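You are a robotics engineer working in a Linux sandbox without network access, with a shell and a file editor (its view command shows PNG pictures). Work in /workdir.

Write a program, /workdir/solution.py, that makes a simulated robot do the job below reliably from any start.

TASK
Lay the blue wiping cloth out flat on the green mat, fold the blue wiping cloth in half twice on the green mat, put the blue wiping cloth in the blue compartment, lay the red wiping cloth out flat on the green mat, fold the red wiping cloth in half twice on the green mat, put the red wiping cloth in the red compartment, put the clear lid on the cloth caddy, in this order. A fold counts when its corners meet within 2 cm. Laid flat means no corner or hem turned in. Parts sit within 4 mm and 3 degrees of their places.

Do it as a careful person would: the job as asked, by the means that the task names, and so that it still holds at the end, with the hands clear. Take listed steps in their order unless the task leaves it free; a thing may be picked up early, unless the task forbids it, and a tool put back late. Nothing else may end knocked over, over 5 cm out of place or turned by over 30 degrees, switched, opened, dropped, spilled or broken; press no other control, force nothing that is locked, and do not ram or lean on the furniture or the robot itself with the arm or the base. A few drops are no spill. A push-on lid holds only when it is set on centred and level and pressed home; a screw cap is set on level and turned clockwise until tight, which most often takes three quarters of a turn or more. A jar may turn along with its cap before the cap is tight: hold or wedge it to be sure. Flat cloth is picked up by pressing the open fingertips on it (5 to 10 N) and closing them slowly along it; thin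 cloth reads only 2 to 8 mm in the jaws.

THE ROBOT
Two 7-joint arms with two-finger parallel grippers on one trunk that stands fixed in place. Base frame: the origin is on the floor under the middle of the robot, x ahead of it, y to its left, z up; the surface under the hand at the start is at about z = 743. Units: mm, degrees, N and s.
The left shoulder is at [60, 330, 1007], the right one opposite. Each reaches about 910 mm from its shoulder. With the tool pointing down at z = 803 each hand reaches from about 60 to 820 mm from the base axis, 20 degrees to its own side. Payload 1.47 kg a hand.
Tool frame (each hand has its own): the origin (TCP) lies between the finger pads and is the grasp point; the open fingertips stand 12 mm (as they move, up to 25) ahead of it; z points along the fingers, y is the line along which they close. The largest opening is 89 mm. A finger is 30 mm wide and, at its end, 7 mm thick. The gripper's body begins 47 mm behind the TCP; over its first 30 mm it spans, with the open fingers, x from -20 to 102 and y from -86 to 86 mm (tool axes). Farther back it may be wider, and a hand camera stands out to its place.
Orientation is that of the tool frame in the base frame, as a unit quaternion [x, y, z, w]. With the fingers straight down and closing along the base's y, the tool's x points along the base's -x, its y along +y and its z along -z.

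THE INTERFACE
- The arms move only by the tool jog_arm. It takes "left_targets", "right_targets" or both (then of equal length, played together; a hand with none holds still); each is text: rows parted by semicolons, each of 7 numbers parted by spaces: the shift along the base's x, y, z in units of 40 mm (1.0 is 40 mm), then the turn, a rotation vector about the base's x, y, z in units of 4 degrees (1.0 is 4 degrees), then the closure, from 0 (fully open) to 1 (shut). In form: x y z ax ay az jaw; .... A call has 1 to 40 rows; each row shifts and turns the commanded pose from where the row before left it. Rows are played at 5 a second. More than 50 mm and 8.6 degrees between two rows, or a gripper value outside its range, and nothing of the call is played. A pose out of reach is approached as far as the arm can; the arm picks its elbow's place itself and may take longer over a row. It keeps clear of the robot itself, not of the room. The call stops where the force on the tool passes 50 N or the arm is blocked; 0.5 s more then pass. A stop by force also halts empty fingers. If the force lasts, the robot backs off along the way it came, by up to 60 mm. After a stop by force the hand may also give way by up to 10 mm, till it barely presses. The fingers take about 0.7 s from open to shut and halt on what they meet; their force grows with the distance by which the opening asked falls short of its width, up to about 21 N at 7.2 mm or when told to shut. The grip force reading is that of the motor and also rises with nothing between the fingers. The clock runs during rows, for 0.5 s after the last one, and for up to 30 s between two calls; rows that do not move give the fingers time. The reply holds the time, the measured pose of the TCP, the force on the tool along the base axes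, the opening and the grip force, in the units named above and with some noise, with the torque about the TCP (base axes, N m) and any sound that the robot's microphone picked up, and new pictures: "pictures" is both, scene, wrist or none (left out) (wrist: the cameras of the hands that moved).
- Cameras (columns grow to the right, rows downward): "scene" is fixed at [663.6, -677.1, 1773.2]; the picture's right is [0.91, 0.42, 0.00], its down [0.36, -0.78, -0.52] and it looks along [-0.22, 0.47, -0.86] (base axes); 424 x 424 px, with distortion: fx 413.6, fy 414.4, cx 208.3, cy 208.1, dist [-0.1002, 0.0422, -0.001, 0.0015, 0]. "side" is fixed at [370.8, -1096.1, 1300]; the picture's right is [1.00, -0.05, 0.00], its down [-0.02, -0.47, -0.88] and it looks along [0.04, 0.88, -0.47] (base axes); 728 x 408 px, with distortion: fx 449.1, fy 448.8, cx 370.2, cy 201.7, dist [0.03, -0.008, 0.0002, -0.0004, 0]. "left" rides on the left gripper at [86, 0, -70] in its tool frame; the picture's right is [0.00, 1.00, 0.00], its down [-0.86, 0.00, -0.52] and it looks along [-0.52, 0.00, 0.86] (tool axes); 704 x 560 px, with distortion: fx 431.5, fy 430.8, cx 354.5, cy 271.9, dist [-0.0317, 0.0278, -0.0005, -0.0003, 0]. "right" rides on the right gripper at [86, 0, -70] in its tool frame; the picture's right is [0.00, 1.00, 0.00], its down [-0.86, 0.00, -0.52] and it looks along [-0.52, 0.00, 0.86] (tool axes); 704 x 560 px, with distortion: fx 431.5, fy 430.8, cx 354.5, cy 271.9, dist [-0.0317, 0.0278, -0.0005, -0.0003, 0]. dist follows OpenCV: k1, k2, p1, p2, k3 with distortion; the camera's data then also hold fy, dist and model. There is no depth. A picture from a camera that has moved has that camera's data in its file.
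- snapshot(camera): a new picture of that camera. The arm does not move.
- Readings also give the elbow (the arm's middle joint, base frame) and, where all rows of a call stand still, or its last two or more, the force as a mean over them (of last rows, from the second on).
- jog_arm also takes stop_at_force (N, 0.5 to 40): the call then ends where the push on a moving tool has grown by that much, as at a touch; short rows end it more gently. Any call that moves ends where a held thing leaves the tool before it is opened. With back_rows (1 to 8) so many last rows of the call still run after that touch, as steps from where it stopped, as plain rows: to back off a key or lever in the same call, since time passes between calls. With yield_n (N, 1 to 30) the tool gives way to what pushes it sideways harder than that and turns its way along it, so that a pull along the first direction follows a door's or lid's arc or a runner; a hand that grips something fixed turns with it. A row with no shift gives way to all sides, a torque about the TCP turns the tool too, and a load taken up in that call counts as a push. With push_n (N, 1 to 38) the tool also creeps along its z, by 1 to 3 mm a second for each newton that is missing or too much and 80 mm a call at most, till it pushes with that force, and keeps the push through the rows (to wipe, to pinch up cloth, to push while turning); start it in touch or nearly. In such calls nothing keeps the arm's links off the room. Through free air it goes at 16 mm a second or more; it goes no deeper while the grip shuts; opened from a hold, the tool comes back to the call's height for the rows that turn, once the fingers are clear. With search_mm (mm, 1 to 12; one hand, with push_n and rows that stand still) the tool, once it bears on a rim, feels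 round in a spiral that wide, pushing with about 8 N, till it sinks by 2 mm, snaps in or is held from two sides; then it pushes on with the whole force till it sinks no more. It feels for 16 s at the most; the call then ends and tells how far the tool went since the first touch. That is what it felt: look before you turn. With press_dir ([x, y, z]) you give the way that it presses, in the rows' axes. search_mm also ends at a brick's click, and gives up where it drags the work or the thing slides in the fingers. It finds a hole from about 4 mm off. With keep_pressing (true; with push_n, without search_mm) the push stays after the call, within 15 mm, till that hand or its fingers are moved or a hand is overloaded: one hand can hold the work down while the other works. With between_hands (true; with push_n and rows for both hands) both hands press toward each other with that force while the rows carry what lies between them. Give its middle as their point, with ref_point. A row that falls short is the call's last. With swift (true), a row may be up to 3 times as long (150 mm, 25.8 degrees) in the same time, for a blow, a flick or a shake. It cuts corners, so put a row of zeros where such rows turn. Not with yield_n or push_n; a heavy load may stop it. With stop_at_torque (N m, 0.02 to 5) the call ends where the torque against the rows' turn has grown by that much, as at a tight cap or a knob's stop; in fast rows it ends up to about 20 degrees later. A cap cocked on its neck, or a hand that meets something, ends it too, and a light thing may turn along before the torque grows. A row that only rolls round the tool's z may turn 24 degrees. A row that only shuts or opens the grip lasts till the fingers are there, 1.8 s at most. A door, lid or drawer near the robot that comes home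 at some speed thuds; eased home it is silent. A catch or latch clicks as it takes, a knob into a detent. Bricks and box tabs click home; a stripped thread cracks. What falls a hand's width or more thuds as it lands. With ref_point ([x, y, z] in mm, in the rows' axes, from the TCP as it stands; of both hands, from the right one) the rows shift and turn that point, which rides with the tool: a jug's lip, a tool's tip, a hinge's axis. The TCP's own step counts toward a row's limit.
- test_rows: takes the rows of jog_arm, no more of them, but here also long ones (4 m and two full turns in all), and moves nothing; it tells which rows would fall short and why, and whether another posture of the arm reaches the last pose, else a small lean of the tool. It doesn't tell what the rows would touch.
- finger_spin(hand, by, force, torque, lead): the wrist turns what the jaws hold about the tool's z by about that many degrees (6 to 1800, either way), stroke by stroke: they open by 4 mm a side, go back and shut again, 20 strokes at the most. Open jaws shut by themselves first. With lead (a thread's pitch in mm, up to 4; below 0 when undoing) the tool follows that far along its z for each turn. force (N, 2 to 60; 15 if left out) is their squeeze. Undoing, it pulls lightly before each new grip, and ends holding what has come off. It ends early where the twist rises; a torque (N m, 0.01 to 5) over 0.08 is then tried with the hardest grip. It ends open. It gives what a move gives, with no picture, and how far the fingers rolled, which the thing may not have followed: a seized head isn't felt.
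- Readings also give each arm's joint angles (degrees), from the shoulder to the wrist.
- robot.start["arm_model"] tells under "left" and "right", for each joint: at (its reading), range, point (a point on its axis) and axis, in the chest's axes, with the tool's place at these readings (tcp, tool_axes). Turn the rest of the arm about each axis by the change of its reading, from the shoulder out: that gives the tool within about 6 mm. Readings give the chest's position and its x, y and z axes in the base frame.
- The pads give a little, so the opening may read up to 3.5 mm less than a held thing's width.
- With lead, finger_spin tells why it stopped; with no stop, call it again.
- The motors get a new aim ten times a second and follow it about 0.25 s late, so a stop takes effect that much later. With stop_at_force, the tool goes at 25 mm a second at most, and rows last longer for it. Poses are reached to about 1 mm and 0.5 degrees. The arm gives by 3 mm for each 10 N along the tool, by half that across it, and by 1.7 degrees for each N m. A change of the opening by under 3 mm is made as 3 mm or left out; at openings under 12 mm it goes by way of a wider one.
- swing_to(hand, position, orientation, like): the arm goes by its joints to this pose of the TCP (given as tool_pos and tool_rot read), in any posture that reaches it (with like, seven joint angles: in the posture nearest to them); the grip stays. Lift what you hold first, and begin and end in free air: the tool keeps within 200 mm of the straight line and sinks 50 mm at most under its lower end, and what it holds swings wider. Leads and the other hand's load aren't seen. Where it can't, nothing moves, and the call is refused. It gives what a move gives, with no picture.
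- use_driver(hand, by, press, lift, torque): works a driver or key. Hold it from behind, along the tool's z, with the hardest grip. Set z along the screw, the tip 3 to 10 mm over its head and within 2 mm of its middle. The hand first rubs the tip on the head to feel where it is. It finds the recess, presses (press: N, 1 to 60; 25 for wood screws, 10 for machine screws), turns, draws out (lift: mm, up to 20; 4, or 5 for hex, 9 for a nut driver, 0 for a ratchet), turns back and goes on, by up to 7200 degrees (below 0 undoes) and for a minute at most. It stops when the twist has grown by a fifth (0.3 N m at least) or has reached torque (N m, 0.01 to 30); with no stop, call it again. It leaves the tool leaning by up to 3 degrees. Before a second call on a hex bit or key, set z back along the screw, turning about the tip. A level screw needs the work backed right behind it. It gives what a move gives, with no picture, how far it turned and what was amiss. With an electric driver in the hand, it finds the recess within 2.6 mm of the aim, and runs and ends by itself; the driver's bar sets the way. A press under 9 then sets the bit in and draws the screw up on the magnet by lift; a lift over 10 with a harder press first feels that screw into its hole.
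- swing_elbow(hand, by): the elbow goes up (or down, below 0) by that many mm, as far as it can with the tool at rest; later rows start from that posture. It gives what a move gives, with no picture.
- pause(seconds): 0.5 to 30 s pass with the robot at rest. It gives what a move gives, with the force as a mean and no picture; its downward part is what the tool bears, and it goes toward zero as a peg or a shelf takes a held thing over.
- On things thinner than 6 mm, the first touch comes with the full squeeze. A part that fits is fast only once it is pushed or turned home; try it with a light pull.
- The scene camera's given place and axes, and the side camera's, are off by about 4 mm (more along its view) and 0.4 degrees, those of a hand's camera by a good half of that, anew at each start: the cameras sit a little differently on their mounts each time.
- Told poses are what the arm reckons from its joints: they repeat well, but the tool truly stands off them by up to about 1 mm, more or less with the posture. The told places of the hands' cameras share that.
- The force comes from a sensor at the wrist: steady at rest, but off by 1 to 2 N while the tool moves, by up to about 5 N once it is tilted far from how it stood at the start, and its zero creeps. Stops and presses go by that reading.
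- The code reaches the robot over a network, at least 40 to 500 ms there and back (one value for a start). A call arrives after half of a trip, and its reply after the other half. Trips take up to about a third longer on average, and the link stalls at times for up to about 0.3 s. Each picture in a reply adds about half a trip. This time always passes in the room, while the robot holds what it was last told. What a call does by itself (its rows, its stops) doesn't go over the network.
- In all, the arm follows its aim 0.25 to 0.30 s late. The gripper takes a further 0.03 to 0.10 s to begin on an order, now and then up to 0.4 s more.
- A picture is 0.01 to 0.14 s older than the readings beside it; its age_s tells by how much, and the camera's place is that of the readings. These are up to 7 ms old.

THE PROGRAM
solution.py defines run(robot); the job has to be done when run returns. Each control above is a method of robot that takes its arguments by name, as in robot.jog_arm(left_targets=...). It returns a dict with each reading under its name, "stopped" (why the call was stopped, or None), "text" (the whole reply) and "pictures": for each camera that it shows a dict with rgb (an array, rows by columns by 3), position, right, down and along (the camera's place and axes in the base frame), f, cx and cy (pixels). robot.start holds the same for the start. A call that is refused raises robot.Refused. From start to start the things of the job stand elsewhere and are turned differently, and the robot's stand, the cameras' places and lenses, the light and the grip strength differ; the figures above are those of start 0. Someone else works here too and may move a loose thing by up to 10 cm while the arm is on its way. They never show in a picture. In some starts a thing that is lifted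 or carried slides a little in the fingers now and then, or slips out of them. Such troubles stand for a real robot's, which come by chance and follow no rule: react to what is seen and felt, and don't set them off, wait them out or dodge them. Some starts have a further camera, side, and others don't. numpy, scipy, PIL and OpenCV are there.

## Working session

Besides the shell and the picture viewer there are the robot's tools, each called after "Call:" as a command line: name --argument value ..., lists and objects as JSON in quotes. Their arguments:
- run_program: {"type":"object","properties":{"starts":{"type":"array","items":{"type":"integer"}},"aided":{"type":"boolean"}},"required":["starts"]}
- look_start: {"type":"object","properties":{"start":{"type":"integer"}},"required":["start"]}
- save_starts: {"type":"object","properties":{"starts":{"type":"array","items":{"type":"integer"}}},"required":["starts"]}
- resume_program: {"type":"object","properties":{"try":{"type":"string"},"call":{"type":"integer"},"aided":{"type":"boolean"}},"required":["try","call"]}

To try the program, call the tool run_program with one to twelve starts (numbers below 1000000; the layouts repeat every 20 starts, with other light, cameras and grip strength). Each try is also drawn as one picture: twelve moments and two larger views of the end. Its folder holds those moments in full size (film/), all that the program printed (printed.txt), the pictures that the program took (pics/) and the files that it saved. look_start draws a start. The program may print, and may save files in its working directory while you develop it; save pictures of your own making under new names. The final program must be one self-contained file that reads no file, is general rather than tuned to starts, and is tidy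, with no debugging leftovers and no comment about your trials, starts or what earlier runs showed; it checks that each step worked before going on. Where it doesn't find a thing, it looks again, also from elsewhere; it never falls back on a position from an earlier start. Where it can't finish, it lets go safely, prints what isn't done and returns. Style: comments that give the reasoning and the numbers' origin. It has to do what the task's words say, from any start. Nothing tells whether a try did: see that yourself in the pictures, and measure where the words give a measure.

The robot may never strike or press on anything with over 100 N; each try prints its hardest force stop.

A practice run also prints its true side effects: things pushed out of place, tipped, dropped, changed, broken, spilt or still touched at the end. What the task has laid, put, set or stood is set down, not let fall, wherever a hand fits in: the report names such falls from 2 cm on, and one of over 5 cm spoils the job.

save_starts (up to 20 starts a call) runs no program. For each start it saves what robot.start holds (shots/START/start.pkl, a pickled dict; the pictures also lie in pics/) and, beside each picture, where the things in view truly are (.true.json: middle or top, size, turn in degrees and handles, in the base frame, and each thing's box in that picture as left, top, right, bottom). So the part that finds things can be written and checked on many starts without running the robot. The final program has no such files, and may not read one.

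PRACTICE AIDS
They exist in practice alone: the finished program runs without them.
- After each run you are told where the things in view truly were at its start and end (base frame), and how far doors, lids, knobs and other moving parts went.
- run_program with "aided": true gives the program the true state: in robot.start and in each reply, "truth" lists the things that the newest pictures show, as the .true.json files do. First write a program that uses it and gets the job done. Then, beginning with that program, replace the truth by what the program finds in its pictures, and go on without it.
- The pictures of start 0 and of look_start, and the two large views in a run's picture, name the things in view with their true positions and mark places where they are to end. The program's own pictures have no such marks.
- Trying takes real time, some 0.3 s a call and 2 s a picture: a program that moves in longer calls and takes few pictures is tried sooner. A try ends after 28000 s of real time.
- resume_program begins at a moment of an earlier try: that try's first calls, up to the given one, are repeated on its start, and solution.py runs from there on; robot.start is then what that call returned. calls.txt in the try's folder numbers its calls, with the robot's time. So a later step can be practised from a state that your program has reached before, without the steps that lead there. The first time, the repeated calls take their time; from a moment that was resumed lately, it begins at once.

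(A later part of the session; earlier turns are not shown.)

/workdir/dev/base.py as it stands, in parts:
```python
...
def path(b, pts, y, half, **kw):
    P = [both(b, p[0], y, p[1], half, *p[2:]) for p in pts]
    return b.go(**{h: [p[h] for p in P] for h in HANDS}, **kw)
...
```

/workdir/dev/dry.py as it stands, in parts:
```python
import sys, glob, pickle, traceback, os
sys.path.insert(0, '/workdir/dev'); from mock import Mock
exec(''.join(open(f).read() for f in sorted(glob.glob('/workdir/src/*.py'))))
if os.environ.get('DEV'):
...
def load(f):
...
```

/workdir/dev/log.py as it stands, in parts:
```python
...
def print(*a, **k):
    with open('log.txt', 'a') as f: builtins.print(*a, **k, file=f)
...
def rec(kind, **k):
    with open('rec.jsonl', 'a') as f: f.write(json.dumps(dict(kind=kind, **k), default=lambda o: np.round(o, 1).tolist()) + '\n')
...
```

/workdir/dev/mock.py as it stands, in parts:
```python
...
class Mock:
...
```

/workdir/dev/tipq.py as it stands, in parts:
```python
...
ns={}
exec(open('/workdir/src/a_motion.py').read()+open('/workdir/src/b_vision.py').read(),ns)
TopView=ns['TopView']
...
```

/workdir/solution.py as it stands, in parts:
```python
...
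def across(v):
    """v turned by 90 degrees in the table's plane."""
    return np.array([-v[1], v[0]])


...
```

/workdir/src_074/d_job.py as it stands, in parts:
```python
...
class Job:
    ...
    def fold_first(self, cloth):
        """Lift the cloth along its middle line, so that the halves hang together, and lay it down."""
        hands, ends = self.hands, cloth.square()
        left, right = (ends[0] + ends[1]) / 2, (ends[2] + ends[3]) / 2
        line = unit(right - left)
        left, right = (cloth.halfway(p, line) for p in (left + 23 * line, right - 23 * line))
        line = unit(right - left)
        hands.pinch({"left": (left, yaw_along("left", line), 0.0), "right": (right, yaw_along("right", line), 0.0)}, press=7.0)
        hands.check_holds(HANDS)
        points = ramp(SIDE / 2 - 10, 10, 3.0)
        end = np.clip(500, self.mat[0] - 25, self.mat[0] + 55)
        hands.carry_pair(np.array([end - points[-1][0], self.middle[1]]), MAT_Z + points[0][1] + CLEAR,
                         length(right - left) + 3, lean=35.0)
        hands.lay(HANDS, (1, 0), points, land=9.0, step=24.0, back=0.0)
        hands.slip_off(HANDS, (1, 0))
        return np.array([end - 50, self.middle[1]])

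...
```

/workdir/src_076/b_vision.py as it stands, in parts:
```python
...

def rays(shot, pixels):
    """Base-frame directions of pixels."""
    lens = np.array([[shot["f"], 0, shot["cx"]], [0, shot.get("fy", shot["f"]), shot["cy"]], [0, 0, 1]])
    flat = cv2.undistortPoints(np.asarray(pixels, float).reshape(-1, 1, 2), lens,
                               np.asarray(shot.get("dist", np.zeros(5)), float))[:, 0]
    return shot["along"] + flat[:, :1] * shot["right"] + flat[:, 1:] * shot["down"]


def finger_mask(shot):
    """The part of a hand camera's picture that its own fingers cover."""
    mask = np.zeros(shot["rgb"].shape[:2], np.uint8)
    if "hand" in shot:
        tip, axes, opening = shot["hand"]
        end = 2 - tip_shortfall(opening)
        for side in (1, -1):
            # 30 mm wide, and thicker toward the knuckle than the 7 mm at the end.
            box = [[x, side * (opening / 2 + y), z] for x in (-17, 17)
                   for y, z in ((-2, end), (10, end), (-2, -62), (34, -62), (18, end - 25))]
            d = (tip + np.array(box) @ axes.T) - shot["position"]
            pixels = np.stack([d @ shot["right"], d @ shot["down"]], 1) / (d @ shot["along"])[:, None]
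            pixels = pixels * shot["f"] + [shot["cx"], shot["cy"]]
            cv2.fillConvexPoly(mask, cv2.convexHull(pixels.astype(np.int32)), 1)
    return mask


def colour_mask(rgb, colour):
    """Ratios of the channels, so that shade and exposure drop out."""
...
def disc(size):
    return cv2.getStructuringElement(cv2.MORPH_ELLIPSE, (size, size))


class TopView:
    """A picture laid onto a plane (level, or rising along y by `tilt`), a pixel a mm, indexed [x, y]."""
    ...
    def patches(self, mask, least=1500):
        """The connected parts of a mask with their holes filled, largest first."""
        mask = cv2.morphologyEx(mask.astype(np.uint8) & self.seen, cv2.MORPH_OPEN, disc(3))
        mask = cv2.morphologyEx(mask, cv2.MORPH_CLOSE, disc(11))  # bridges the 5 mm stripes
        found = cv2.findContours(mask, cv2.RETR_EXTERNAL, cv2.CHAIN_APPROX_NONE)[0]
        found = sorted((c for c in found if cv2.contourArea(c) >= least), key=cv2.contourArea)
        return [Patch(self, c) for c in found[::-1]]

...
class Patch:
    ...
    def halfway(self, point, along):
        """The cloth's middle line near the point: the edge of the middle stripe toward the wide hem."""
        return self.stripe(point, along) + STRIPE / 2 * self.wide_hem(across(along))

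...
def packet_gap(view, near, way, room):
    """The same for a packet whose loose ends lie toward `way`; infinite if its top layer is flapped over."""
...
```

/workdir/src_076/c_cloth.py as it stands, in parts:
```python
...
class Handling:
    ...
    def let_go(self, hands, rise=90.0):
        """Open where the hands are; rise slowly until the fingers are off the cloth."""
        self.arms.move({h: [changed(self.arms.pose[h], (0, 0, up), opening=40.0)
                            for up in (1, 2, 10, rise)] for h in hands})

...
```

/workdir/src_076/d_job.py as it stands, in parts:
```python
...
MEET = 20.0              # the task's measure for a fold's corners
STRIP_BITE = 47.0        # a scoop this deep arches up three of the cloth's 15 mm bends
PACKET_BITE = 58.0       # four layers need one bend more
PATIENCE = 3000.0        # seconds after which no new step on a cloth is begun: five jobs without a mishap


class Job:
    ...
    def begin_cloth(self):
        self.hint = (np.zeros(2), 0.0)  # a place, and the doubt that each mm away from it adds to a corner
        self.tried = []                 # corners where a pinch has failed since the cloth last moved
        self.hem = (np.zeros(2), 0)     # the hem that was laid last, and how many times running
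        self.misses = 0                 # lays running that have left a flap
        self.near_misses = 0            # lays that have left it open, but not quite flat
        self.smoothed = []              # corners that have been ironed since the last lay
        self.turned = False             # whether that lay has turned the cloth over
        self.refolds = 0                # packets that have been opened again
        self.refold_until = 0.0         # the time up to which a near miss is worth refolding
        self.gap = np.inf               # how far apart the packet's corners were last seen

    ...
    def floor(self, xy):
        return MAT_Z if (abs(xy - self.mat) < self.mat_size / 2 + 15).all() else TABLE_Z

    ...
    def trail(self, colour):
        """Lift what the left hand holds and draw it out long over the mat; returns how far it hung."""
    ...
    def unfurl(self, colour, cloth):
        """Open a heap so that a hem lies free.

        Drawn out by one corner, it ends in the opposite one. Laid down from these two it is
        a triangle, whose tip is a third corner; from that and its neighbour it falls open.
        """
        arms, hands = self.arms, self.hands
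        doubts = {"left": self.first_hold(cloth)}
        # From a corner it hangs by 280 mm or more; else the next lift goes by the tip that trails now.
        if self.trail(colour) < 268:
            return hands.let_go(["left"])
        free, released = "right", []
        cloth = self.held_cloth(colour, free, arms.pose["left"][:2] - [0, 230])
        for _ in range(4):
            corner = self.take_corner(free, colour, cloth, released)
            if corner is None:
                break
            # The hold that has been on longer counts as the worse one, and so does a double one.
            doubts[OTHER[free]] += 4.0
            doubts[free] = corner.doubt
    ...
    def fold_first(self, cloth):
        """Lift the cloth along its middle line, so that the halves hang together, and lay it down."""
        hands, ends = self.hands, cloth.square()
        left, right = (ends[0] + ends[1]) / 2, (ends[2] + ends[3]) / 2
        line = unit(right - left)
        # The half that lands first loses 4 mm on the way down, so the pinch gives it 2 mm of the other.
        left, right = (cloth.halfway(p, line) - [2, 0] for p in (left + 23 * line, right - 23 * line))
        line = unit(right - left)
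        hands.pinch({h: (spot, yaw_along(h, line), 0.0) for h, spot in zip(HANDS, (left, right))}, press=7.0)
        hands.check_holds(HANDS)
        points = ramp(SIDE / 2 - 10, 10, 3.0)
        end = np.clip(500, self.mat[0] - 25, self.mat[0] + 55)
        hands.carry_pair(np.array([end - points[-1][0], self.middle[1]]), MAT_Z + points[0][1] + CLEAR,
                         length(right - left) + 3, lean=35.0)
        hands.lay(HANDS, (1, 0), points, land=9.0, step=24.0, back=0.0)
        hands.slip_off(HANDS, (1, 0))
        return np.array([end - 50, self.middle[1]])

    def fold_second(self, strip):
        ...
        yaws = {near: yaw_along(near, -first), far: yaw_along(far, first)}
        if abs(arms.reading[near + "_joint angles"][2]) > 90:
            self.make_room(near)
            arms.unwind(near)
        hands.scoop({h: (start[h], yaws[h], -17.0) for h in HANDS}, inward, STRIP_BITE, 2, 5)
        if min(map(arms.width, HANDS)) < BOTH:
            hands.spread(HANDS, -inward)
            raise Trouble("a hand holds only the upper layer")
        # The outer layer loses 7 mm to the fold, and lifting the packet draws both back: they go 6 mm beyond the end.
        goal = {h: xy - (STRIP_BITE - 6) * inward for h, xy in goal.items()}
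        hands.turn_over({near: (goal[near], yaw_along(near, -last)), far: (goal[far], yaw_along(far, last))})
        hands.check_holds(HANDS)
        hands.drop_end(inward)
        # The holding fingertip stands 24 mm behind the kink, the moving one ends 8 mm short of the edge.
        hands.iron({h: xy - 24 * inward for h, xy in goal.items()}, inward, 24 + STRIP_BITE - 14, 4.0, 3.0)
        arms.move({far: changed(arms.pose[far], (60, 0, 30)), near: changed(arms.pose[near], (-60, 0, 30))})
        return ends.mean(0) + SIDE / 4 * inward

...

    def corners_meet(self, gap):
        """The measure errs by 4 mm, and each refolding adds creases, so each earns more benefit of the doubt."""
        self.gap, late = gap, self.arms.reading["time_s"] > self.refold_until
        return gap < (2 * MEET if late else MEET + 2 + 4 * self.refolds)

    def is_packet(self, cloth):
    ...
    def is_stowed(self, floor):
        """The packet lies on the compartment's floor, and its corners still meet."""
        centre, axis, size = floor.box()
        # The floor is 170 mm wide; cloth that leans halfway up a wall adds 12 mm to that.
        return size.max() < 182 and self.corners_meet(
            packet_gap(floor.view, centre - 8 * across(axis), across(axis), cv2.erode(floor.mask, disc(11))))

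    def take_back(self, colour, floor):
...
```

View /workdir/t.png

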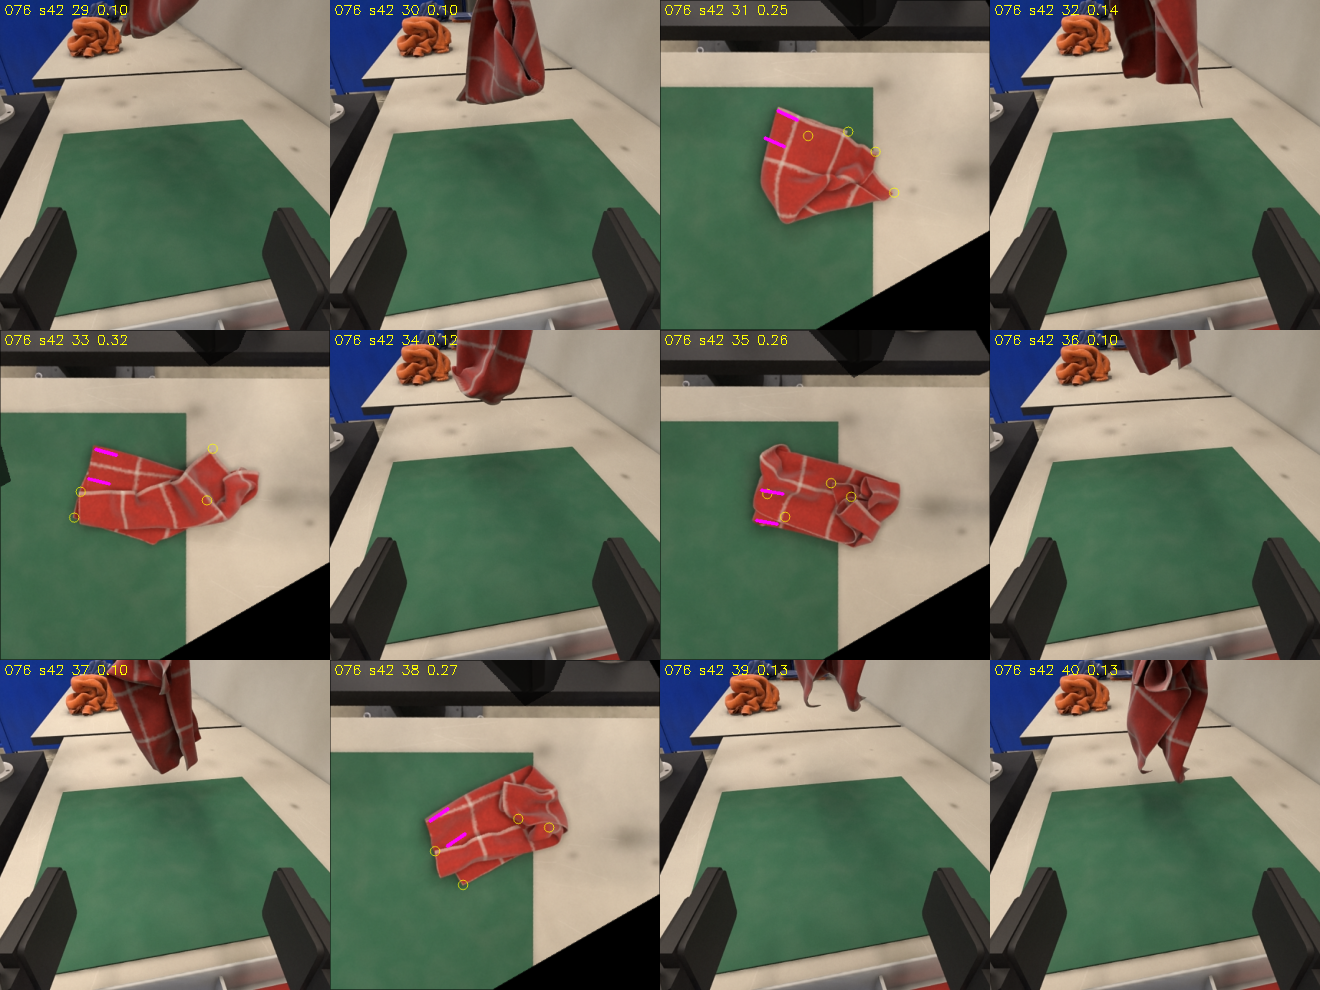

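```bash
cd /workdir; python3 - <<'E'
import re
def sub(f, a, b, n=1):
    s = open(f).read(); assert s.count(a) == n, (a, s.count(a)); open(f, 'w').write(s.replace(a, b))
B, J, C = 'src/b_vision.py', 'src/d_job.py', 'src/c_cloth.py'
s = open(B).read(); a = s.index('def rays(shot'); b = s.index('def finger_mask'); open(B, 'w').write(s[:a] + s[b:])
sub(J, """        # The half that lands first loses 4 mm on the way down, so the pinch gives it 2 mm of the other.
        left, right = (cloth.halfway(p, line) - [2, 0] for p in""", """        left, right = (cloth.halfway(p, line) for p in""")
sub(J, """        # The outer layer loses 7 mm to the fold, and lifting the packet draws both back: they go 6 mm beyond the end.
        goal = {h: xy - (STRIP_BITE - 6) * inward for h, xy in goal.items()}
""", """        # The outer layer loses 10 mm to the fold, so the inner one is laid half of that beyond the end.
        goal = {h: xy - (STRIP_BITE - 5) * inward for h, xy in goal.items()}
""")
sub(J, """        self.misses = 0                 # lays running that have left a flap
""", """        self.short_hangs = 0            # lifts running that have not been by a corner
        self.misses = 0                 # lays running that have left a flap
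""")
sub(J, """        if self.trail(colour) < 268:
            return hands.let_go(["left"])
""", """        self.short_hangs = self.short_hangs + 1 if self.trail(colour) < 268 else 0
        # A doubled cloth hangs short from either end, so every third time the second hand joins in anyway.
        if self.short_hangs % 3:
            return hands.let_go(["left"])
""")
sub(J, '''    def corners_meet(self, gap):
''', '''    def corners_meet(self, gap, allowance=0.0):
''')
sub(J, "        return gap < (2 * MEET if late else MEET + 2 + 4 * self.refolds)\n",
       "        return gap < (2 * MEET if late else MEET + allowance + 4 * self.refolds)\n")
sub(J, """        # The floor is 170 mm wide; cloth that leans halfway up a wall adds 12 mm to that.
        return size.max() < 182 and self.corners_meet(
            packet_gap(floor.view, centre - 8 * across(axis), across(axis), cv2.erode(floor.mask, disc(11))))
""", """        gap = packet_gap(floor.view, centre - 8 * across(axis), across(axis), cv2.erode(floor.mask, disc(11)))
        # The floor is 170 mm wide; cloth that leans halfway up a wall adds 12 mm to that.
        # The scoop's arch draws the upper layers back by 8 mm, as it would after any refolding.
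        return size.max() < 182 and self.corners_meet(gap, 8.0)
""")
sub(J, "PATIENCE = 3000.0        # seconds after which no new step on a cloth is begun: five jobs without a mishap\n",
       "PATIENCE = 3000.0        # seconds after which no new step on a cloth is begun\n")
E
D() { DEV="dev/log.py" python3 dev/dry.py "$@"; }
D "job.fold_first(cloth)" runs/074_start61/k_13.pkl; D "job.fold_second(cloth)" runs/074_start61/k_14.pkl
D "job.short_hangs=2; job.unfurl('blue', cloth); builtins.print(job.short_hangs); job.unfurl('blue', cloth); builtins.print(job.short_hangs)" runs/074_start63/k_14.pkl
f=$(grep -A3 "stow\|carry_in" runs/076_start42/log.txt | grep -o "pic [0-9]*" | head -0); python3 - <<'E'
import json,pickle,glob,numpy as np
exec(''.join(open(f).read() for f in sorted(glob.glob('/workdir/src/*.py'))))
import sys; sys.path.insert(0,'/workdir/dev'); from mock import Mock
r=[json.loads(l) for l in open('/workdir/runs/076_start42/rec.jsonl')]; n=[q for q in r if q['kind']=='stow'][0]['pic']
shot=pickle.load(open('/workdir/runs/076_start42/k_%02d.pkl'%n,'rb'))[0]
job=Job(Mock()); job.refold_until=900; v=TopView(shot,np.array([343.,-260]))
fl=[p for p in v.patches(colour_mask(v.rgb,'blue'),22000) if p.area<60000][0]
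print(job.is_stowed(fl),job.gap)
E
dev/mk.sh; cp solution.py final_3000.py; sed -i 's/^PATIENCE = 3000.0 /PATIENCE = 650.0  /' solution.py; diff solution.py final_3000.py; grep -n "print(\|open(\|truth" solution.py
```

```text
uns/074_start61/k_13.pkl ok 17s
uns/074_start61/k_14.pkl ok 28s
0
0
uns/074_start63/k_14.pkl ok 237s
True 12.9
991c991
< PATIENCE = 650.0         # seconds after which no new step on a cloth is begun
---
> PATIENCE = 3000.0        # seconds after which no new step on a cloth is begun
1292:    def is_open(self, cloth):
1312:        if not self.is_open(cloth):
1336:        if self.is_open(cloth) and (self.turned or self.is_square(cloth)) and self.smooth_corner(cloth):
1346:        self.near_misses += self.is_open(cloth)
1509:                            print("In doubt: the %s cloth's corners seem %.0f mm apart" % (colour, self.gap))
1692:            print("Not done: %s (%s)" % (", ".join(name for name, _ in steps[index:]), trouble))
```

```bash
cd /workdir; sed -i 's/^PATIENCE = 650.0  /PATIENCE = 730.0  /' solution.py; diff solution.py final_3000.py; python3 -m py_compile solution.py; cp -r src src_077
```

```text
991c991
< PATIENCE = 730.0         # seconds after which no new step on a cloth is begun
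---
> PATIENCE = 3000.0        # seconds after which no new step on a cloth is begun
```

Call:
run_program --starts '[104,105,106,107,108,109,110,111,112,113,114,115]'

```text
start 104: the program ran to its end; ended at 758 s after 272 calls; force stops 0; side effects: none; picture: runs/077_start104/film.png
truly, at the start (base frame, mm): blue wiping cloth middle [440.0, 383.0, 759.0], its own corners [[444.0, 487.0, 741.0], [427.0, 390.0, 741.0], [369.0, 328.0, 743.0], [533.0, 374.0, 741.0]], 27% lying open; green mat top [539.0, 145.0, 743.0], turned -90.0 degrees; blue compartment top [443.0, -160.0, 744.0], turned -90.0 degrees; red wiping cloth middle [751.0, 495.0, 757.0], its own corners [[664.0, 463.0, 755.0], [734.0, 455.0, 741.0], [844.0, 410.0, 741.0], [742.0, 634.0, 741.0]], 35% lying open; red compartment top [624.0, -160.0, 744.0], turned -90.0 degrees; clear lid middle [584.0, -417.0, 758.0], turned -86.0 degrees; cloth caddy middle [534.0, -160.0, 765.0], turned -90.0 degrees
truly, at the end (base frame, mm): blue wiping cloth middle [445.0, -159.0, 752.0], its own corners [[409.0, -72.0, 752.0], [376.0, -122.0, 764.0], [373.0, -107.0, 760.0], [402.0, -88.0, 746.0]], 25% lying open; green mat top [539.0, 145.0, 743.0], turned -90.0 degrees; blue compartment top [443.0, -160.0, 744.0], turned -90.0 degrees; red wiping cloth middle [464.0, 137.0, 747.0], its own corners [[404.0, -1.0, 744.0], [410.0, 0.0, 746.0], [395.0, 274.0, 747.0], [410.0, 277.0, 744.0]], 49% lying open; red compartment top [624.0, -160.0, 744.0], turned -90.0 degrees; clear lid middle [584.0, -417.0, 758.0], turned -86.0 degrees; cloth caddy middle [534.0, -160.0, 765.0], turned -90.0 degrees
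In doubt: the blue cloth's corners seem 31 mm apart
Not done: fold and stow the red cloth, put the lid on (the red cloth is not folded and put away)

start 105: the program ran to its end; ended at 767 s after 335 calls; force stops 0; side effects: none; picture: runs/077_start105/film.png
truly, at the start (base frame, mm): blue wiping cloth middle [346.0, 195.0, 759.0], its own corners [[327.0, 291.0, 742.0], [310.0, 200.0, 741.0], [291.0, 136.0, 754.0], [440.0, 225.0, 741.0]], 27% lying open; green mat top [439.0, -55.0, 743.0], turned -90.0 degrees; blue compartment top [343.0, -360.0, 744.0], turned -90.0 degrees; red wiping cloth middle [567.0, 252.0, 757.0], its own corners [[482.0, 272.0, 756.0], [549.0, 259.0, 741.0], [542.0, 180.0, 754.0], [548.0, 350.0, 741.0]], 28% lying open; red compartment top [524.0, -360.0, 744.0], turned -90.0 degrees; clear lid middle [407.0, -617.0, 758.0], turned -91.0 degrees; cloth caddy middle [434.0, -360.0, 765.0], turned -90.0 degrees
truly, at the end (base frame, mm): blue wiping cloth middle [346.0, -364.0, 750.0], its own corners [[287.0, -294.0, 745.0], [302.0, -305.0, 747.0], [297.0, -310.0, 775.0], [291.0, -324.0, 773.0]], 26% lying open; green mat top [439.0, -55.0, 743.0], turned -90.0 degrees; blue compartment top [343.0, -360.0, 744.0], turned -90.0 degrees; red wiping cloth middle [362.0, 117.0, 756.0], its own corners [[378.0, 164.0, 741.0], [291.0, 153.0, 749.0], [313.0, 154.0, 765.0], [338.0, -25.0, 746.0]], 24% lying open; red compartment top [524.0, -360.0, 744.0], turned -90.0 degrees; clear lid middle [407.0, -617.0, 758.0], turned -91.0 degrees; cloth caddy middle [434.0, -360.0, 765.0], turned -90.0 degrees
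Not done: fold and stow the red cloth, put the lid on (the red cloth is not folded and put away)

start 106: the program ran to its end; ended at 738 s after 305 calls; force stops 0; side effects: none; picture: runs/077_start106/film.png
truly, at the start (base frame, mm): blue wiping cloth middle [380.0, 222.0, 761.0], its own corners [[375.0, 323.0, 742.0], [357.0, 235.0, 741.0], [310.0, 164.0, 744.0], [489.0, 216.0, 741.0]], 28% lying open; green mat top [489.0, -5.0, 743.0], turned -90.0 degrees; blue compartment top [393.0, -310.0, 744.0], turned -90.0 degrees; red wiping cloth middle [665.0, 290.0, 759.0], its own corners [[588.0, 335.0, 760.0], [605.0, 293.0, 741.0], [630.0, 219.0, 745.0], [706.0, 367.0, 741.0]], 24% lying open; red compartment top [574.0, -310.0, 744.0], turned -90.0 degrees; clear lid middle [481.0, -561.0, 758.0], turned -88.0 degrees; cloth caddy middle [484.0, -310.0, 765.0], turned -90.0 degrees
truly, at the end (base frame, mm): blue wiping cloth middle [513.0, 5.0, 747.0], its own corners [[639.0, 149.0, 744.0], [610.0, -93.0, 744.0], [412.0, -133.0, 746.0], [378.0, 114.0, 744.0]], 84% lying open; green mat top [489.0, -5.0, 743.0], turned -90.0 degrees; blue compartment top [393.0, -310.0, 744.0], turned -90.0 degrees; red wiping cloth middle [665.0, 290.0, 759.0], its own corners [[588.0, 335.0, 760.0], [605.0, 293.0, 741.0], [630.0, 219.0, 745.0], [706.0, 367.0, 741.0]], 24% lying open; red compartment top [574.0, -310.0, 744.0], turned -90.0 degrees; clear lid middle [481.0, -561.0, 758.0], turned -88.0 degrees; cloth caddy middle [484.0, -310.0, 765.0], turned -90.0 degrees
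Not done: fold and stow the blue cloth, fold and stow the red cloth, put the lid on (the blue cloth is not folded and put away)

start 107: the program ran to its end; ended at 878 s after 344 calls; force stops 0; side effects: none; picture: runs/077_start107/film.png
truly, at the start (base frame, mm): blue wiping cloth middle [336.0, 349.0, 760.0], its own corners [[332.0, 459.0, 741.0], [321.0, 358.0, 741.0], [280.0, 287.0, 741.0], [446.0, 354.0, 743.0]], 29% lying open; green mat top [439.0, 45.0, 743.0], turned -90.0 degrees; blue compartment top [343.0, -260.0, 744.0], turned -90.0 degrees; red wiping cloth middle [640.0, 344.0, 760.0], its own corners [[547.0, 362.0, 747.0], [606.0, 327.0, 741.0], [631.0, 277.0, 756.0], [641.0, 456.0, 741.0]], 26% lying open; red compartment top [524.0, -260.0, 744.0], turned -90.0 degrees; clear lid middle [463.0, -496.0, 758.0], turned -100.0 degrees; cloth caddy middle [434.0, -260.0, 765.0], turned -90.0 degrees
truly, at the end (base frame, mm): blue wiping cloth middle [427.0, 16.0, 748.0], its own corners [[328.0, 167.0, 744.0], [556.0, 97.0, 767.0], [527.0, -37.0, 747.0], [313.0, -69.0, 773.0]], 76% lying open; green mat top [439.0, 45.0, 743.0], turned -90.0 degrees; blue compartment top [343.0, -260.0, 744.0], turned -90.0 degrees; red wiping cloth middle [640.0, 344.0, 760.0], its own corners [[547.0, 362.0, 747.0], [606.0, 327.0, 741.0], [631.0, 277.0, 756.0], [641.0, 456.0, 741.0]], 26% lying open; red compartment top [524.0, -260.0, 744.0], turned -90.0 degrees; clear lid middle [463.0, -496.0, 758.0], turned -100.0 degrees; cloth caddy middle [434.0, -260.0, 765.0], turned -90.0 degrees
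Not done: fold and stow the blue cloth, fold and stow the red cloth, put the lid on (the blue cloth is not folded and put away)

start 108: the program ran to its end; ended at 764 s after 328 calls; force stops 0; side effects: none; picture: runs/077_start108/film.png
truly, at the start (base frame, mm): blue wiping cloth middle [274.0, 417.0, 759.0], its own corners [[286.0, 525.0, 741.0], [253.0, 416.0, 741.0], [206.0, 345.0, 741.0], [368.0, 432.0, 745.0]], 29% lying open; green mat top [439.0, 95.0, 743.0], turned -90.0 degrees; blue compartment top [343.0, -210.0, 744.0], turned -90.0 degrees; red wiping cloth middle [597.0, 417.0, 758.0], its own corners [[507.0, 458.0, 748.0], [578.0, 415.0, 741.0], [562.0, 361.0, 757.0], [634.0, 527.0, 741.0]], 28% lying open; red compartment top [524.0, -210.0, 744.0], turned -90.0 degrees; clear lid middle [416.0, -436.0, 758.0], turned -85.0 degrees; cloth caddy middle [434.0, -210.0, 765.0], turned -90.0 degrees
truly, at the end (base frame, mm): blue wiping cloth middle [342.0, -214.0, 749.0], its own corners [[276.0, -157.0, 760.0], [273.0, -153.0, 760.0], [273.0, -151.0, 748.0], [278.0, -150.0, 745.0]], 25% lying open; green mat top [439.0, 95.0, 743.0], turned -90.0 degrees; blue compartment top [343.0, -210.0, 744.0], turned -90.0 degrees; red wiping cloth middle [531.0, 67.0, 752.0], its own corners [[499.0, 256.0, 751.0], [466.0, 74.0, 755.0], [574.0, -115.0, 741.0], [460.0, 65.0, 744.0]], 32% lying open; red compartment top [524.0, -210.0, 744.0], turned -90.0 degrees; clear lid middle [416.0, -436.0, 758.0], turned -85.0 degrees; cloth caddy middle [434.0, -210.0, 765.0], turned -90.0 degrees
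Not done: fold and stow the red cloth, put the lid on (the red cloth is not folded and put away)

start 109: the program ran to its end; ended at 778 s after 287 calls; force stops 0; side effects: none; picture: runs/077_start109/film.png
truly, at the start (base frame, mm): blue wiping cloth middle [399.0, 304.0, 759.0], its own corners [[400.0, 412.0, 741.0], [376.0, 311.0, 741.0], [351.0, 237.0, 741.0], [498.0, 325.0, 744.0]], 27% lying open; green mat top [489.0, -5.0, 743.0], turned -90.0 degrees; blue compartment top [393.0, -310.0, 744.0], turned -90.0 degrees; red wiping cloth middle [669.0, 304.0, 760.0], its own corners [[585.0, 366.0, 759.0], [635.0, 308.0, 741.0], [641.0, 241.0, 754.0], [706.0, 395.0, 741.0]], 28% lying open; red compartment top [574.0, -310.0, 744.0], turned -90.0 degrees; clear lid middle [491.0, -554.0, 758.0], turned -83.0 degrees; cloth caddy middle [484.0, -310.0, 765.0], turned -90.0 degrees
truly, at the end (base frame, mm): blue wiping cloth middle [391.0, -306.0, 749.0], its own corners [[327.0, -250.0, 752.0], [332.0, -235.0, 745.0], [328.0, -235.0, 746.0], [330.0, -238.0, 757.0]], 25% lying open; green mat top [489.0, -5.0, 743.0], turned -90.0 degrees; blue compartment top [393.0, -310.0, 744.0], turned -90.0 degrees; red wiping cloth middle [575.0, -312.0, 752.0], its own corners [[529.0, -222.0, 746.0], [510.0, -254.0, 749.0], [517.0, -242.0, 765.0], [511.0, -263.0, 757.0]], 26% lying open; red compartment top [574.0, -310.0, 744.0], turned -90.0 degrees; clear lid middle [485.0, -311.0, 801.0], turned -90.0 degrees; cloth caddy middle [484.0, -310.0, 765.0], turned -90.0 degrees
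In doubt: the red cloth's corners seem 28 mm apart

start 110: the program ran to its end; ended at 727 s after 273 calls; force stops 0; side effects: none; picture: runs/077_start110/film.png
truly, at the start (base frame, mm): blue wiping cloth middle [311.0, 320.0, 757.0], its own corners [[320.0, 428.0, 741.0], [300.0, 332.0, 741.0], [241.0, 261.0, 759.0], [418.0, 326.0, 743.0]], 30% lying open; green mat top [439.0, 45.0, 743.0], turned -90.0 degrees; blue compartment top [343.0, -260.0, 744.0], turned -90.0 degrees; red wiping cloth middle [644.0, 337.0, 759.0], its own corners [[559.0, 356.0, 755.0], [622.0, 344.0, 741.0], [608.0, 284.0, 764.0], [675.0, 451.0, 741.0]], 29% lying open; red compartment top [524.0, -260.0, 744.0], turned -90.0 degrees; clear lid middle [430.0, -496.0, 758.0], turned -82.0 degrees; cloth caddy middle [434.0, -260.0, 765.0], turned -90.0 degrees
truly, at the end (base frame, mm): blue wiping cloth middle [343.0, -259.0, 750.0], its own corners [[278.0, -194.0, 748.0], [291.0, -196.0, 752.0], [277.0, -206.0, 759.0], [279.0, -191.0, 745.0]], 25% lying open; green mat top [439.0, 45.0, 743.0], turned -90.0 degrees; blue compartment top [343.0, -260.0, 744.0], turned -90.0 degrees; red wiping cloth middle [523.0, -261.0, 749.0], its own corners [[461.0, -191.0, 748.0], [464.0, -191.0, 746.0], [456.0, -207.0, 754.0], [461.0, -195.0, 759.0]], 26% lying open; red compartment top [524.0, -260.0, 744.0], turned -90.0 degrees; clear lid middle [433.0, -261.0, 801.0], turned -90.0 degrees; cloth caddy middle [434.0, -260.0, 765.0], turned -90.0 degrees

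start 111: the program ran to its end; ended at 822 s after 333 calls; force stops 0; side effects: none; picture: runs/077_start111/film.png
truly, at the start (base frame, mm): blue wiping cloth middle [379.0, 371.0, 758.0], its own corners [[341.0, 481.0, 747.0], [337.0, 370.0, 741.0], [363.0, 247.0, 741.0], [463.0, 410.0, 743.0]], 30% lying open; green mat top [439.0, 45.0, 743.0], turned -90.0 degrees; blue compartment top [343.0, -260.0, 744.0], turned -90.0 degrees; red wiping cloth middle [605.0, 366.0, 761.0], its own corners [[526.0, 390.0, 753.0], [572.0, 359.0, 741.0], [576.0, 305.0, 756.0], [637.0, 462.0, 741.0]], 24% lying open; red compartment top [524.0, -260.0, 744.0], turned -90.0 degrees; clear lid middle [423.0, -494.0, 758.0], turned -99.0 degrees; cloth caddy middle [434.0, -260.0, 765.0], turned -90.0 degrees
truly, at the end (base frame, mm): blue wiping cloth middle [442.0, 45.0, 748.0], its own corners [[583.0, 174.0, 750.0], [328.0, 177.0, 746.0], [316.0, -92.0, 749.0], [519.0, -50.0, 756.0]], 84% lying open; green mat top [439.0, 45.0, 743.0], turned -90.0 degrees; blue compartment top [343.0, -260.0, 744.0], turned -90.0 degrees; red wiping cloth middle [605.0, 366.0, 761.0], its own corners [[526.0, 390.0, 753.0], [572.0, 359.0, 741.0], [576.0, 305.0, 756.0], [637.0, 462.0, 741.0]], 24% lying open; red compartment top [524.0, -260.0, 744.0], turned -90.0 degrees; clear lid middle [423.0, -494.0, 758.0], turned -99.0 degrees; cloth caddy middle [434.0, -260.0, 765.0], turned -90.0 degrees
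Not done: fold and stow the blue cloth, fold and stow the red cloth, put the lid on (the blue cloth is not folded and put away)

start 112: the program ran to its end; ended at 747 s after 303 calls; force stops 0; side effects: none; picture: runs/077_start112/film.png
truly, at the start (base frame, mm): blue wiping cloth middle [376.0, 362.0, 759.0], its own corners [[345.0, 463.0, 741.0], [336.0, 367.0, 741.0], [344.0, 269.0, 744.0], [462.0, 399.0, 741.0]], 30% lying open; green mat top [439.0, 145.0, 743.0], turned -90.0 degrees; blue compartment top [343.0, -160.0, 744.0], turned -90.0 degrees; red wiping cloth middle [606.0, 490.0, 761.0], its own corners [[511.0, 478.0, 768.0], [571.0, 472.0, 741.0], [582.0, 427.0, 772.0], [568.0, 595.0, 741.0]], 26% lying open; red compartment top [524.0, -160.0, 744.0], turned -90.0 degrees; clear lid middle [499.0, -418.0, 758.0], turned -88.0 degrees; cloth caddy middle [434.0, -160.0, 765.0], turned -90.0 degrees
truly, at the end (base frame, mm): blue wiping cloth middle [391.0, 118.0, 752.0], its own corners [[418.0, 102.0, 760.0], [439.0, 70.0, 749.0], [234.0, 56.0, 749.0], [427.0, 60.0, 753.0]], 33% lying open; green mat top [439.0, 145.0, 743.0], turned -90.0 degrees; blue compartment top [343.0, -160.0, 744.0], turned -90.0 degrees; red wiping cloth middle [606.0, 490.0, 761.0], its own corners [[511.0, 478.0, 768.0], [571.0, 472.0, 741.0], [582.0, 427.0, 772.0], [568.0, 595.0, 741.0]], 26% lying open; red compartment top [524.0, -160.0, 744.0], turned -90.0 degrees; clear lid middle [499.0, -418.0, 758.0], turned -88.0 degrees; cloth caddy middle [434.0, -160.0, 765.0], turned -90.0 degrees
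Not done: fold and stow the blue cloth, fold and stow the red cloth, put the lid on (the blue cloth is not folded and put away)

start 113: the program ran to its end; ended at 760 s after 306 calls; force stops 0; side effects: none; picture: runs/077_start113/film.png
truly, at the start (base frame, mm): blue wiping cloth middle [333.0, 325.0, 760.0], its own corners [[310.0, 419.0, 741.0], [305.0, 341.0, 741.0], [290.0, 253.0, 752.0], [418.0, 352.0, 741.0]], 27% lying open; green mat top [439.0, 45.0, 743.0], turned -90.0 degrees; blue compartment top [343.0, -260.0, 744.0], turned -90.0 degrees; red wiping cloth middle [623.0, 329.0, 759.0], its own corners [[552.0, 368.0, 750.0], [603.0, 338.0, 741.0], [581.0, 277.0, 758.0], [660.0, 434.0, 741.0]], 29% lying open; red compartment top [524.0, -260.0, 744.0], turned -90.0 degrees; clear lid middle [474.0, -488.0, 758.0], turned -97.0 degrees; cloth caddy middle [434.0, -260.0, 765.0], turned -90.0 degrees
truly, at the end (base frame, mm): blue wiping cloth middle [344.0, -261.0, 750.0], its own corners [[277.0, -194.0, 749.0], [279.0, -201.0, 764.0], [279.0, -211.0, 762.0], [286.0, -191.0, 745.0]], 25% lying open; green mat top [439.0, 45.0, 743.0], turned -90.0 degrees; blue compartment top [343.0, -260.0, 744.0], turned -90.0 degrees; red wiping cloth middle [364.0, 268.0, 750.0], its own corners [[341.0, 457.0, 747.0], [323.0, 221.0, 747.0], [463.0, 117.0, 744.0], [311.0, 307.0, 741.0]], 37% lying open; red compartment top [524.0, -260.0, 744.0], turned -90.0 degrees; clear lid middle [474.0, -488.0, 758.0], turned -97.0 degrees; cloth caddy middle [434.0, -260.0, 765.0], turned -90.0 degrees
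Not done: fold and stow the red cloth, put the lid on (the red cloth is not folded and put away)

start 114: the program ran to its end; ended at 743 s after 315 calls; force stops 0; side effects: none; picture: runs/077_start114/film.png
truly, at the start (base frame, mm): blue wiping cloth middle [375.0, 321.0, 758.0], its own corners [[356.0, 419.0, 743.0], [332.0, 329.0, 741.0], [325.0, 242.0, 741.0], [456.0, 350.0, 741.0]], 27% lying open; green mat top [439.0, -5.0, 743.0], turned -90.0 degrees; blue compartment top [343.0, -310.0, 744.0], turned -90.0 degrees; red wiping cloth middle [627.0, 303.0, 760.0], its own corners [[535.0, 335.0, 751.0], [612.0, 301.0, 742.0], [619.0, 247.0, 761.0], [636.0, 404.0, 741.0]], 26% lying open; red compartment top [524.0, -310.0, 744.0], turned -90.0 degrees; clear lid middle [523.0, -559.0, 758.0], turned -83.0 degrees; cloth caddy middle [434.0, -310.0, 765.0], turned -90.0 degrees
truly, at the end (base frame, mm): blue wiping cloth middle [446.0, -6.0, 749.0], its own corners [[550.0, -143.0, 746.0], [370.0, -133.0, 744.0], [322.0, 110.0, 746.0], [582.0, 124.0, 744.0]], 79% lying open; green mat top [439.0, -5.0, 743.0], turned -90.0 degrees; blue compartment top [343.0, -310.0, 744.0], turned -90.0 degrees; red wiping cloth middle [627.0, 303.0, 760.0], its own corners [[535.0, 335.0, 751.0], [612.0, 301.0, 742.0], [619.0, 247.0, 761.0], [636.0, 404.0, 741.0]], 26% lying open; red compartment top [524.0, -310.0, 744.0], turned -90.0 degrees; clear lid middle [523.0, -559.0, 758.0], turned -83.0 degrees; cloth caddy middle [434.0, -310.0, 765.0], turned -90.0 degrees
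Not done: fold and stow the blue cloth, fold and stow the red cloth, put the lid on (the blue cloth is not folded and put away)

start 115: the program ran to its end; ended at 701 s after 295 calls; force stops 0; side effects: none; picture: runs/077_start115/film.png
truly, at the start (base frame, mm): blue wiping cloth middle [325.0, 379.0, 758.0], its own corners [[262.0, 475.0, 741.0], [302.0, 383.0, 741.0], [345.0, 272.0, 741.0], [403.0, 447.0, 744.0]], 32% lying open; green mat top [489.0, 95.0, 743.0], turned -90.0 degrees; blue compartment top [393.0, -210.0, 744.0], turned -90.0 degrees; red wiping cloth middle [627.0, 398.0, 760.0], its own corners [[541.0, 433.0, 758.0], [605.0, 408.0, 741.0], [595.0, 339.0, 741.0], [683.0, 490.0, 741.0]], 25% lying open; red compartment top [574.0, -210.0, 744.0], turned -90.0 degrees; clear lid middle [525.0, -470.0, 758.0], turned -90.0 degrees; cloth caddy middle [484.0, -210.0, 765.0], turned -90.0 degrees
truly, at the end (base frame, mm): blue wiping cloth middle [391.0, -214.0, 750.0], its own corners [[328.0, -144.0, 750.0], [330.0, -148.0, 763.0], [327.0, -158.0, 757.0], [342.0, -142.0, 745.0]], 26% lying open; green mat top [489.0, 95.0, 743.0], turned -90.0 degrees; blue compartment top [393.0, -210.0, 744.0], turned -90.0 degrees; red wiping cloth middle [575.0, -235.0, 751.0], its own corners [[513.0, -168.0, 753.0], [526.0, -181.0, 749.0], [517.0, -175.0, 764.0], [526.0, -166.0, 769.0]], 24% lying open; red compartment top [574.0, -210.0, 744.0], turned -90.0 degrees; clear lid middle [485.0, -211.0, 801.0], turned -90.0 degrees; cloth caddy middle [484.0, -210.0, 765.0], turned -90.0 degrees
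```

```bash
cd /workdir; python3 - <<'E'
import numpy as np
P={'104b':[[409,-72,752],[376,-122,764],[373,-107,760],[402,-88,746]],
'105b':[[287,-294,745],[302,-305,747],[297,-310,775],[291,-324,773]],
'108b':[[276,-157,760],[273,-153,760],[273,-151,748],[278,-150,745]],
'109b':[[327,-250,752],[332,-235,745],[328,-235,746],[330,-238,757]],
'109r':[[529,-222,746],[510,-254,749],[517,-242,765],[511,-263,757]],
'110b':[[278,-194,748],[291,-196,752],[277,-206,759],[279,-191,745]],
'110r':[[461,-191,748],[464,-191,746],[456,-207,754],[461,-195,759]],
'113b':[[277,-194,749],[279,-201,764],[279,-211,762],[286,-191,745]],
'115b':[[328,-144,750],[330,-148,763],[327,-158,757],[342,-142,745]],
'115r':[[513,-168,753],[526,-181,749],[517,-175,764],[526,-166,769]]}
for k,a in P.items():
    a=np.array(a,float); d=a[:,None]-a
    print(k,'3D %.1f 2D %.1f'%(np.linalg.norm(d,axis=2).max(),np.linalg.norm(d[...,:2],axis=2).max()))
E
for s in 104 105 106 107 108 109 110 111 112 113 114 115; do echo $s $(ls runs/077_start$s/pics | grep -c png) $(grep -ci "left the tool" runs/077_start$s/calls.txt runs/077_start$s/printed.txt | cut -d: -f2); done; ls runs/077_start106 runs/077_start106/pics | head -30; tail -3 runs/077_start106/calls.txt; cat runs/077_start110/printed.txt
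```

```text
104b 3D 61.1 2D 59.9
105b 3D 41.2 2D 30.3
108b 3D 16.7 2D 7.3
109b 3D 17.3 2D 15.8
109r 3D 46.1 2D 44.8
110b 3D 20.6 2D 17.2
110r 3D 19.6 2D 17.9
113b 3D 27.2 2D 21.2
115b 3D 25.0 2D 21.9
115r 3D 25.0 2D 18.4
104 40 0 0
105 56 0 0
106 44 0 0
107 51 0 0
108 51 0 0
109 48 0 0
110 45 0 0
111 52 0 0
112 50 0 0
113 50 0 0
114 44 0 0
115 49 0 0
runs/077_start106:
calls.txt
film
film.png
pics
printed.txt
solution.py

runs/077_start106/pics:
000_left.json
000_left.png
000_right.json
000_right.png
000_scene.json
000_scene.png
000_side.json
000_side.png
002_right.json
002_right.png
005_right.json
005_right.png
007_left.json
007_left.png
010_left.json
010_left.png
018_right.json
018_right.png
020_right.json
020_right.png
026_left.json
303 733.7 s jog_arm
304 736.0 s jog_arm
305 738.0 s jog_arm
```

View /workdir/runs/077_start110/film.png

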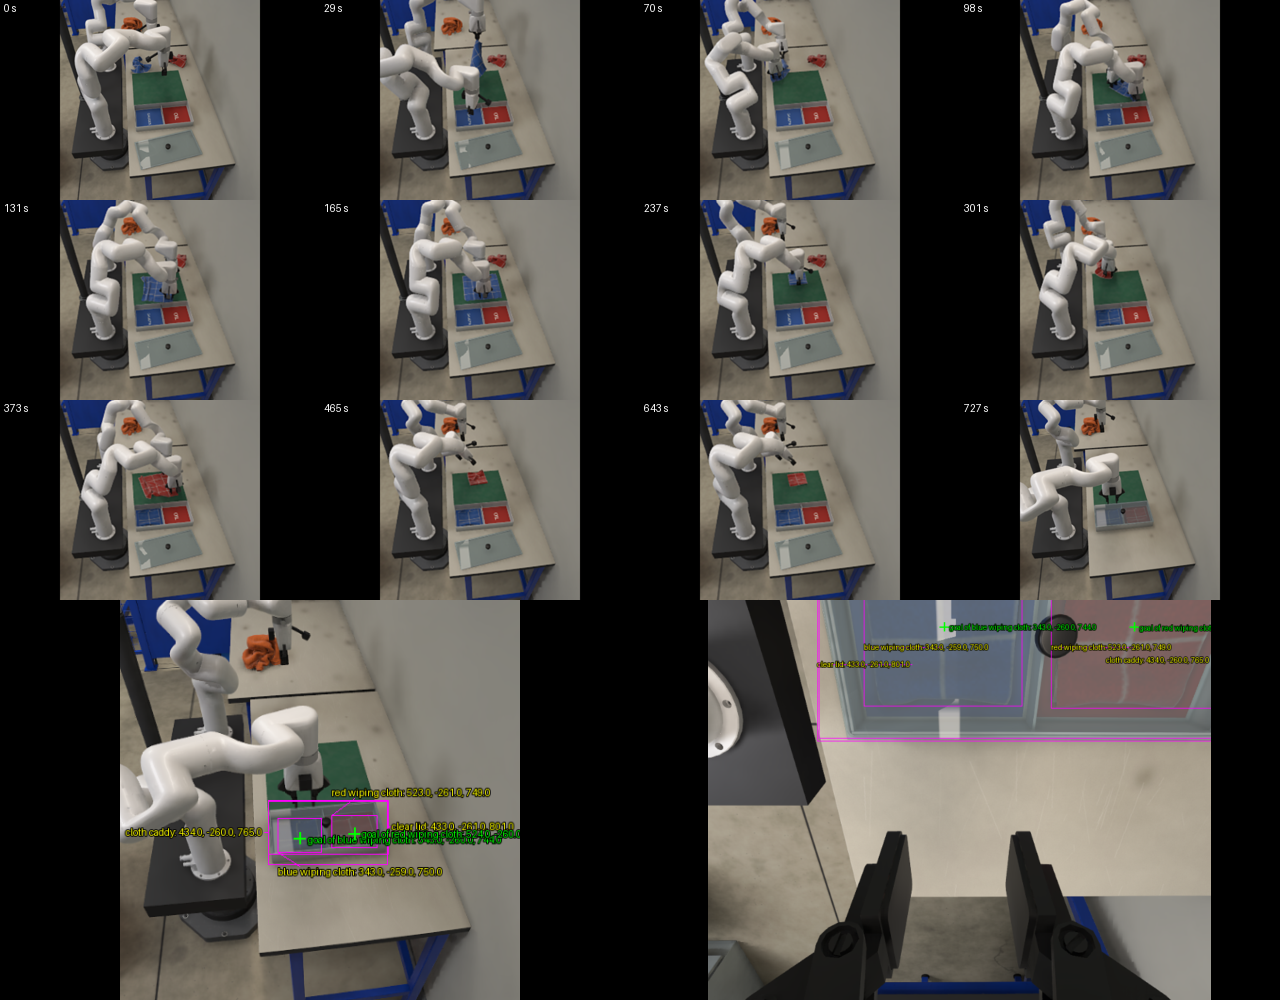

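```bash
cd /workdir; cat > /tmp/sheet.py <<'E'
import sys, glob, json
exec(open('/workdir/final_3000.py').read())
rows=[]; sz=105
for s in sys.argv[2:]:
    ims=[]
    T={int(l.split()[0]):l.split()[1] for l in open('/workdir/runs/077_start%s/calls.txt'%s) if l[0].isdigit()}
    for f in sorted(glob.glob('/workdir/runs/077_start%s/pics/*.png'%s))[4:]:
        j=json.load(open(f[:-4]+'.json')); n=int(f.split('/')[-1][:3])
        if n<9 or j['along'][2]>-0.8: continue
        im=cv2.imread(f)[:,72:632]; im=cv2.resize(im[30:500,45:515],(sz,sz),interpolation=cv2.INTER_AREA)
        cv2.putText(im,'%s %s'%(s[1:],T.get(n,'').split('.')[0]),(2,10),0,0.35,(0,255,255),1); ims.append(im)
    while len(ims)%15: ims.append(np.zeros_like(ims[0]))
    rows+=[np.hstack(ims[i:i+15]) for i in range(0,len(ims),15)]
cv2.imwrite(sys.argv[1],np.vstack(rows))
E
python3 /tmp/sheet.py /workdir/t.png 106 107 111 112 114; python3 /tmp/sheet.py /workdir/t2.png 104 105 108 113
```

```text
(no output)
```

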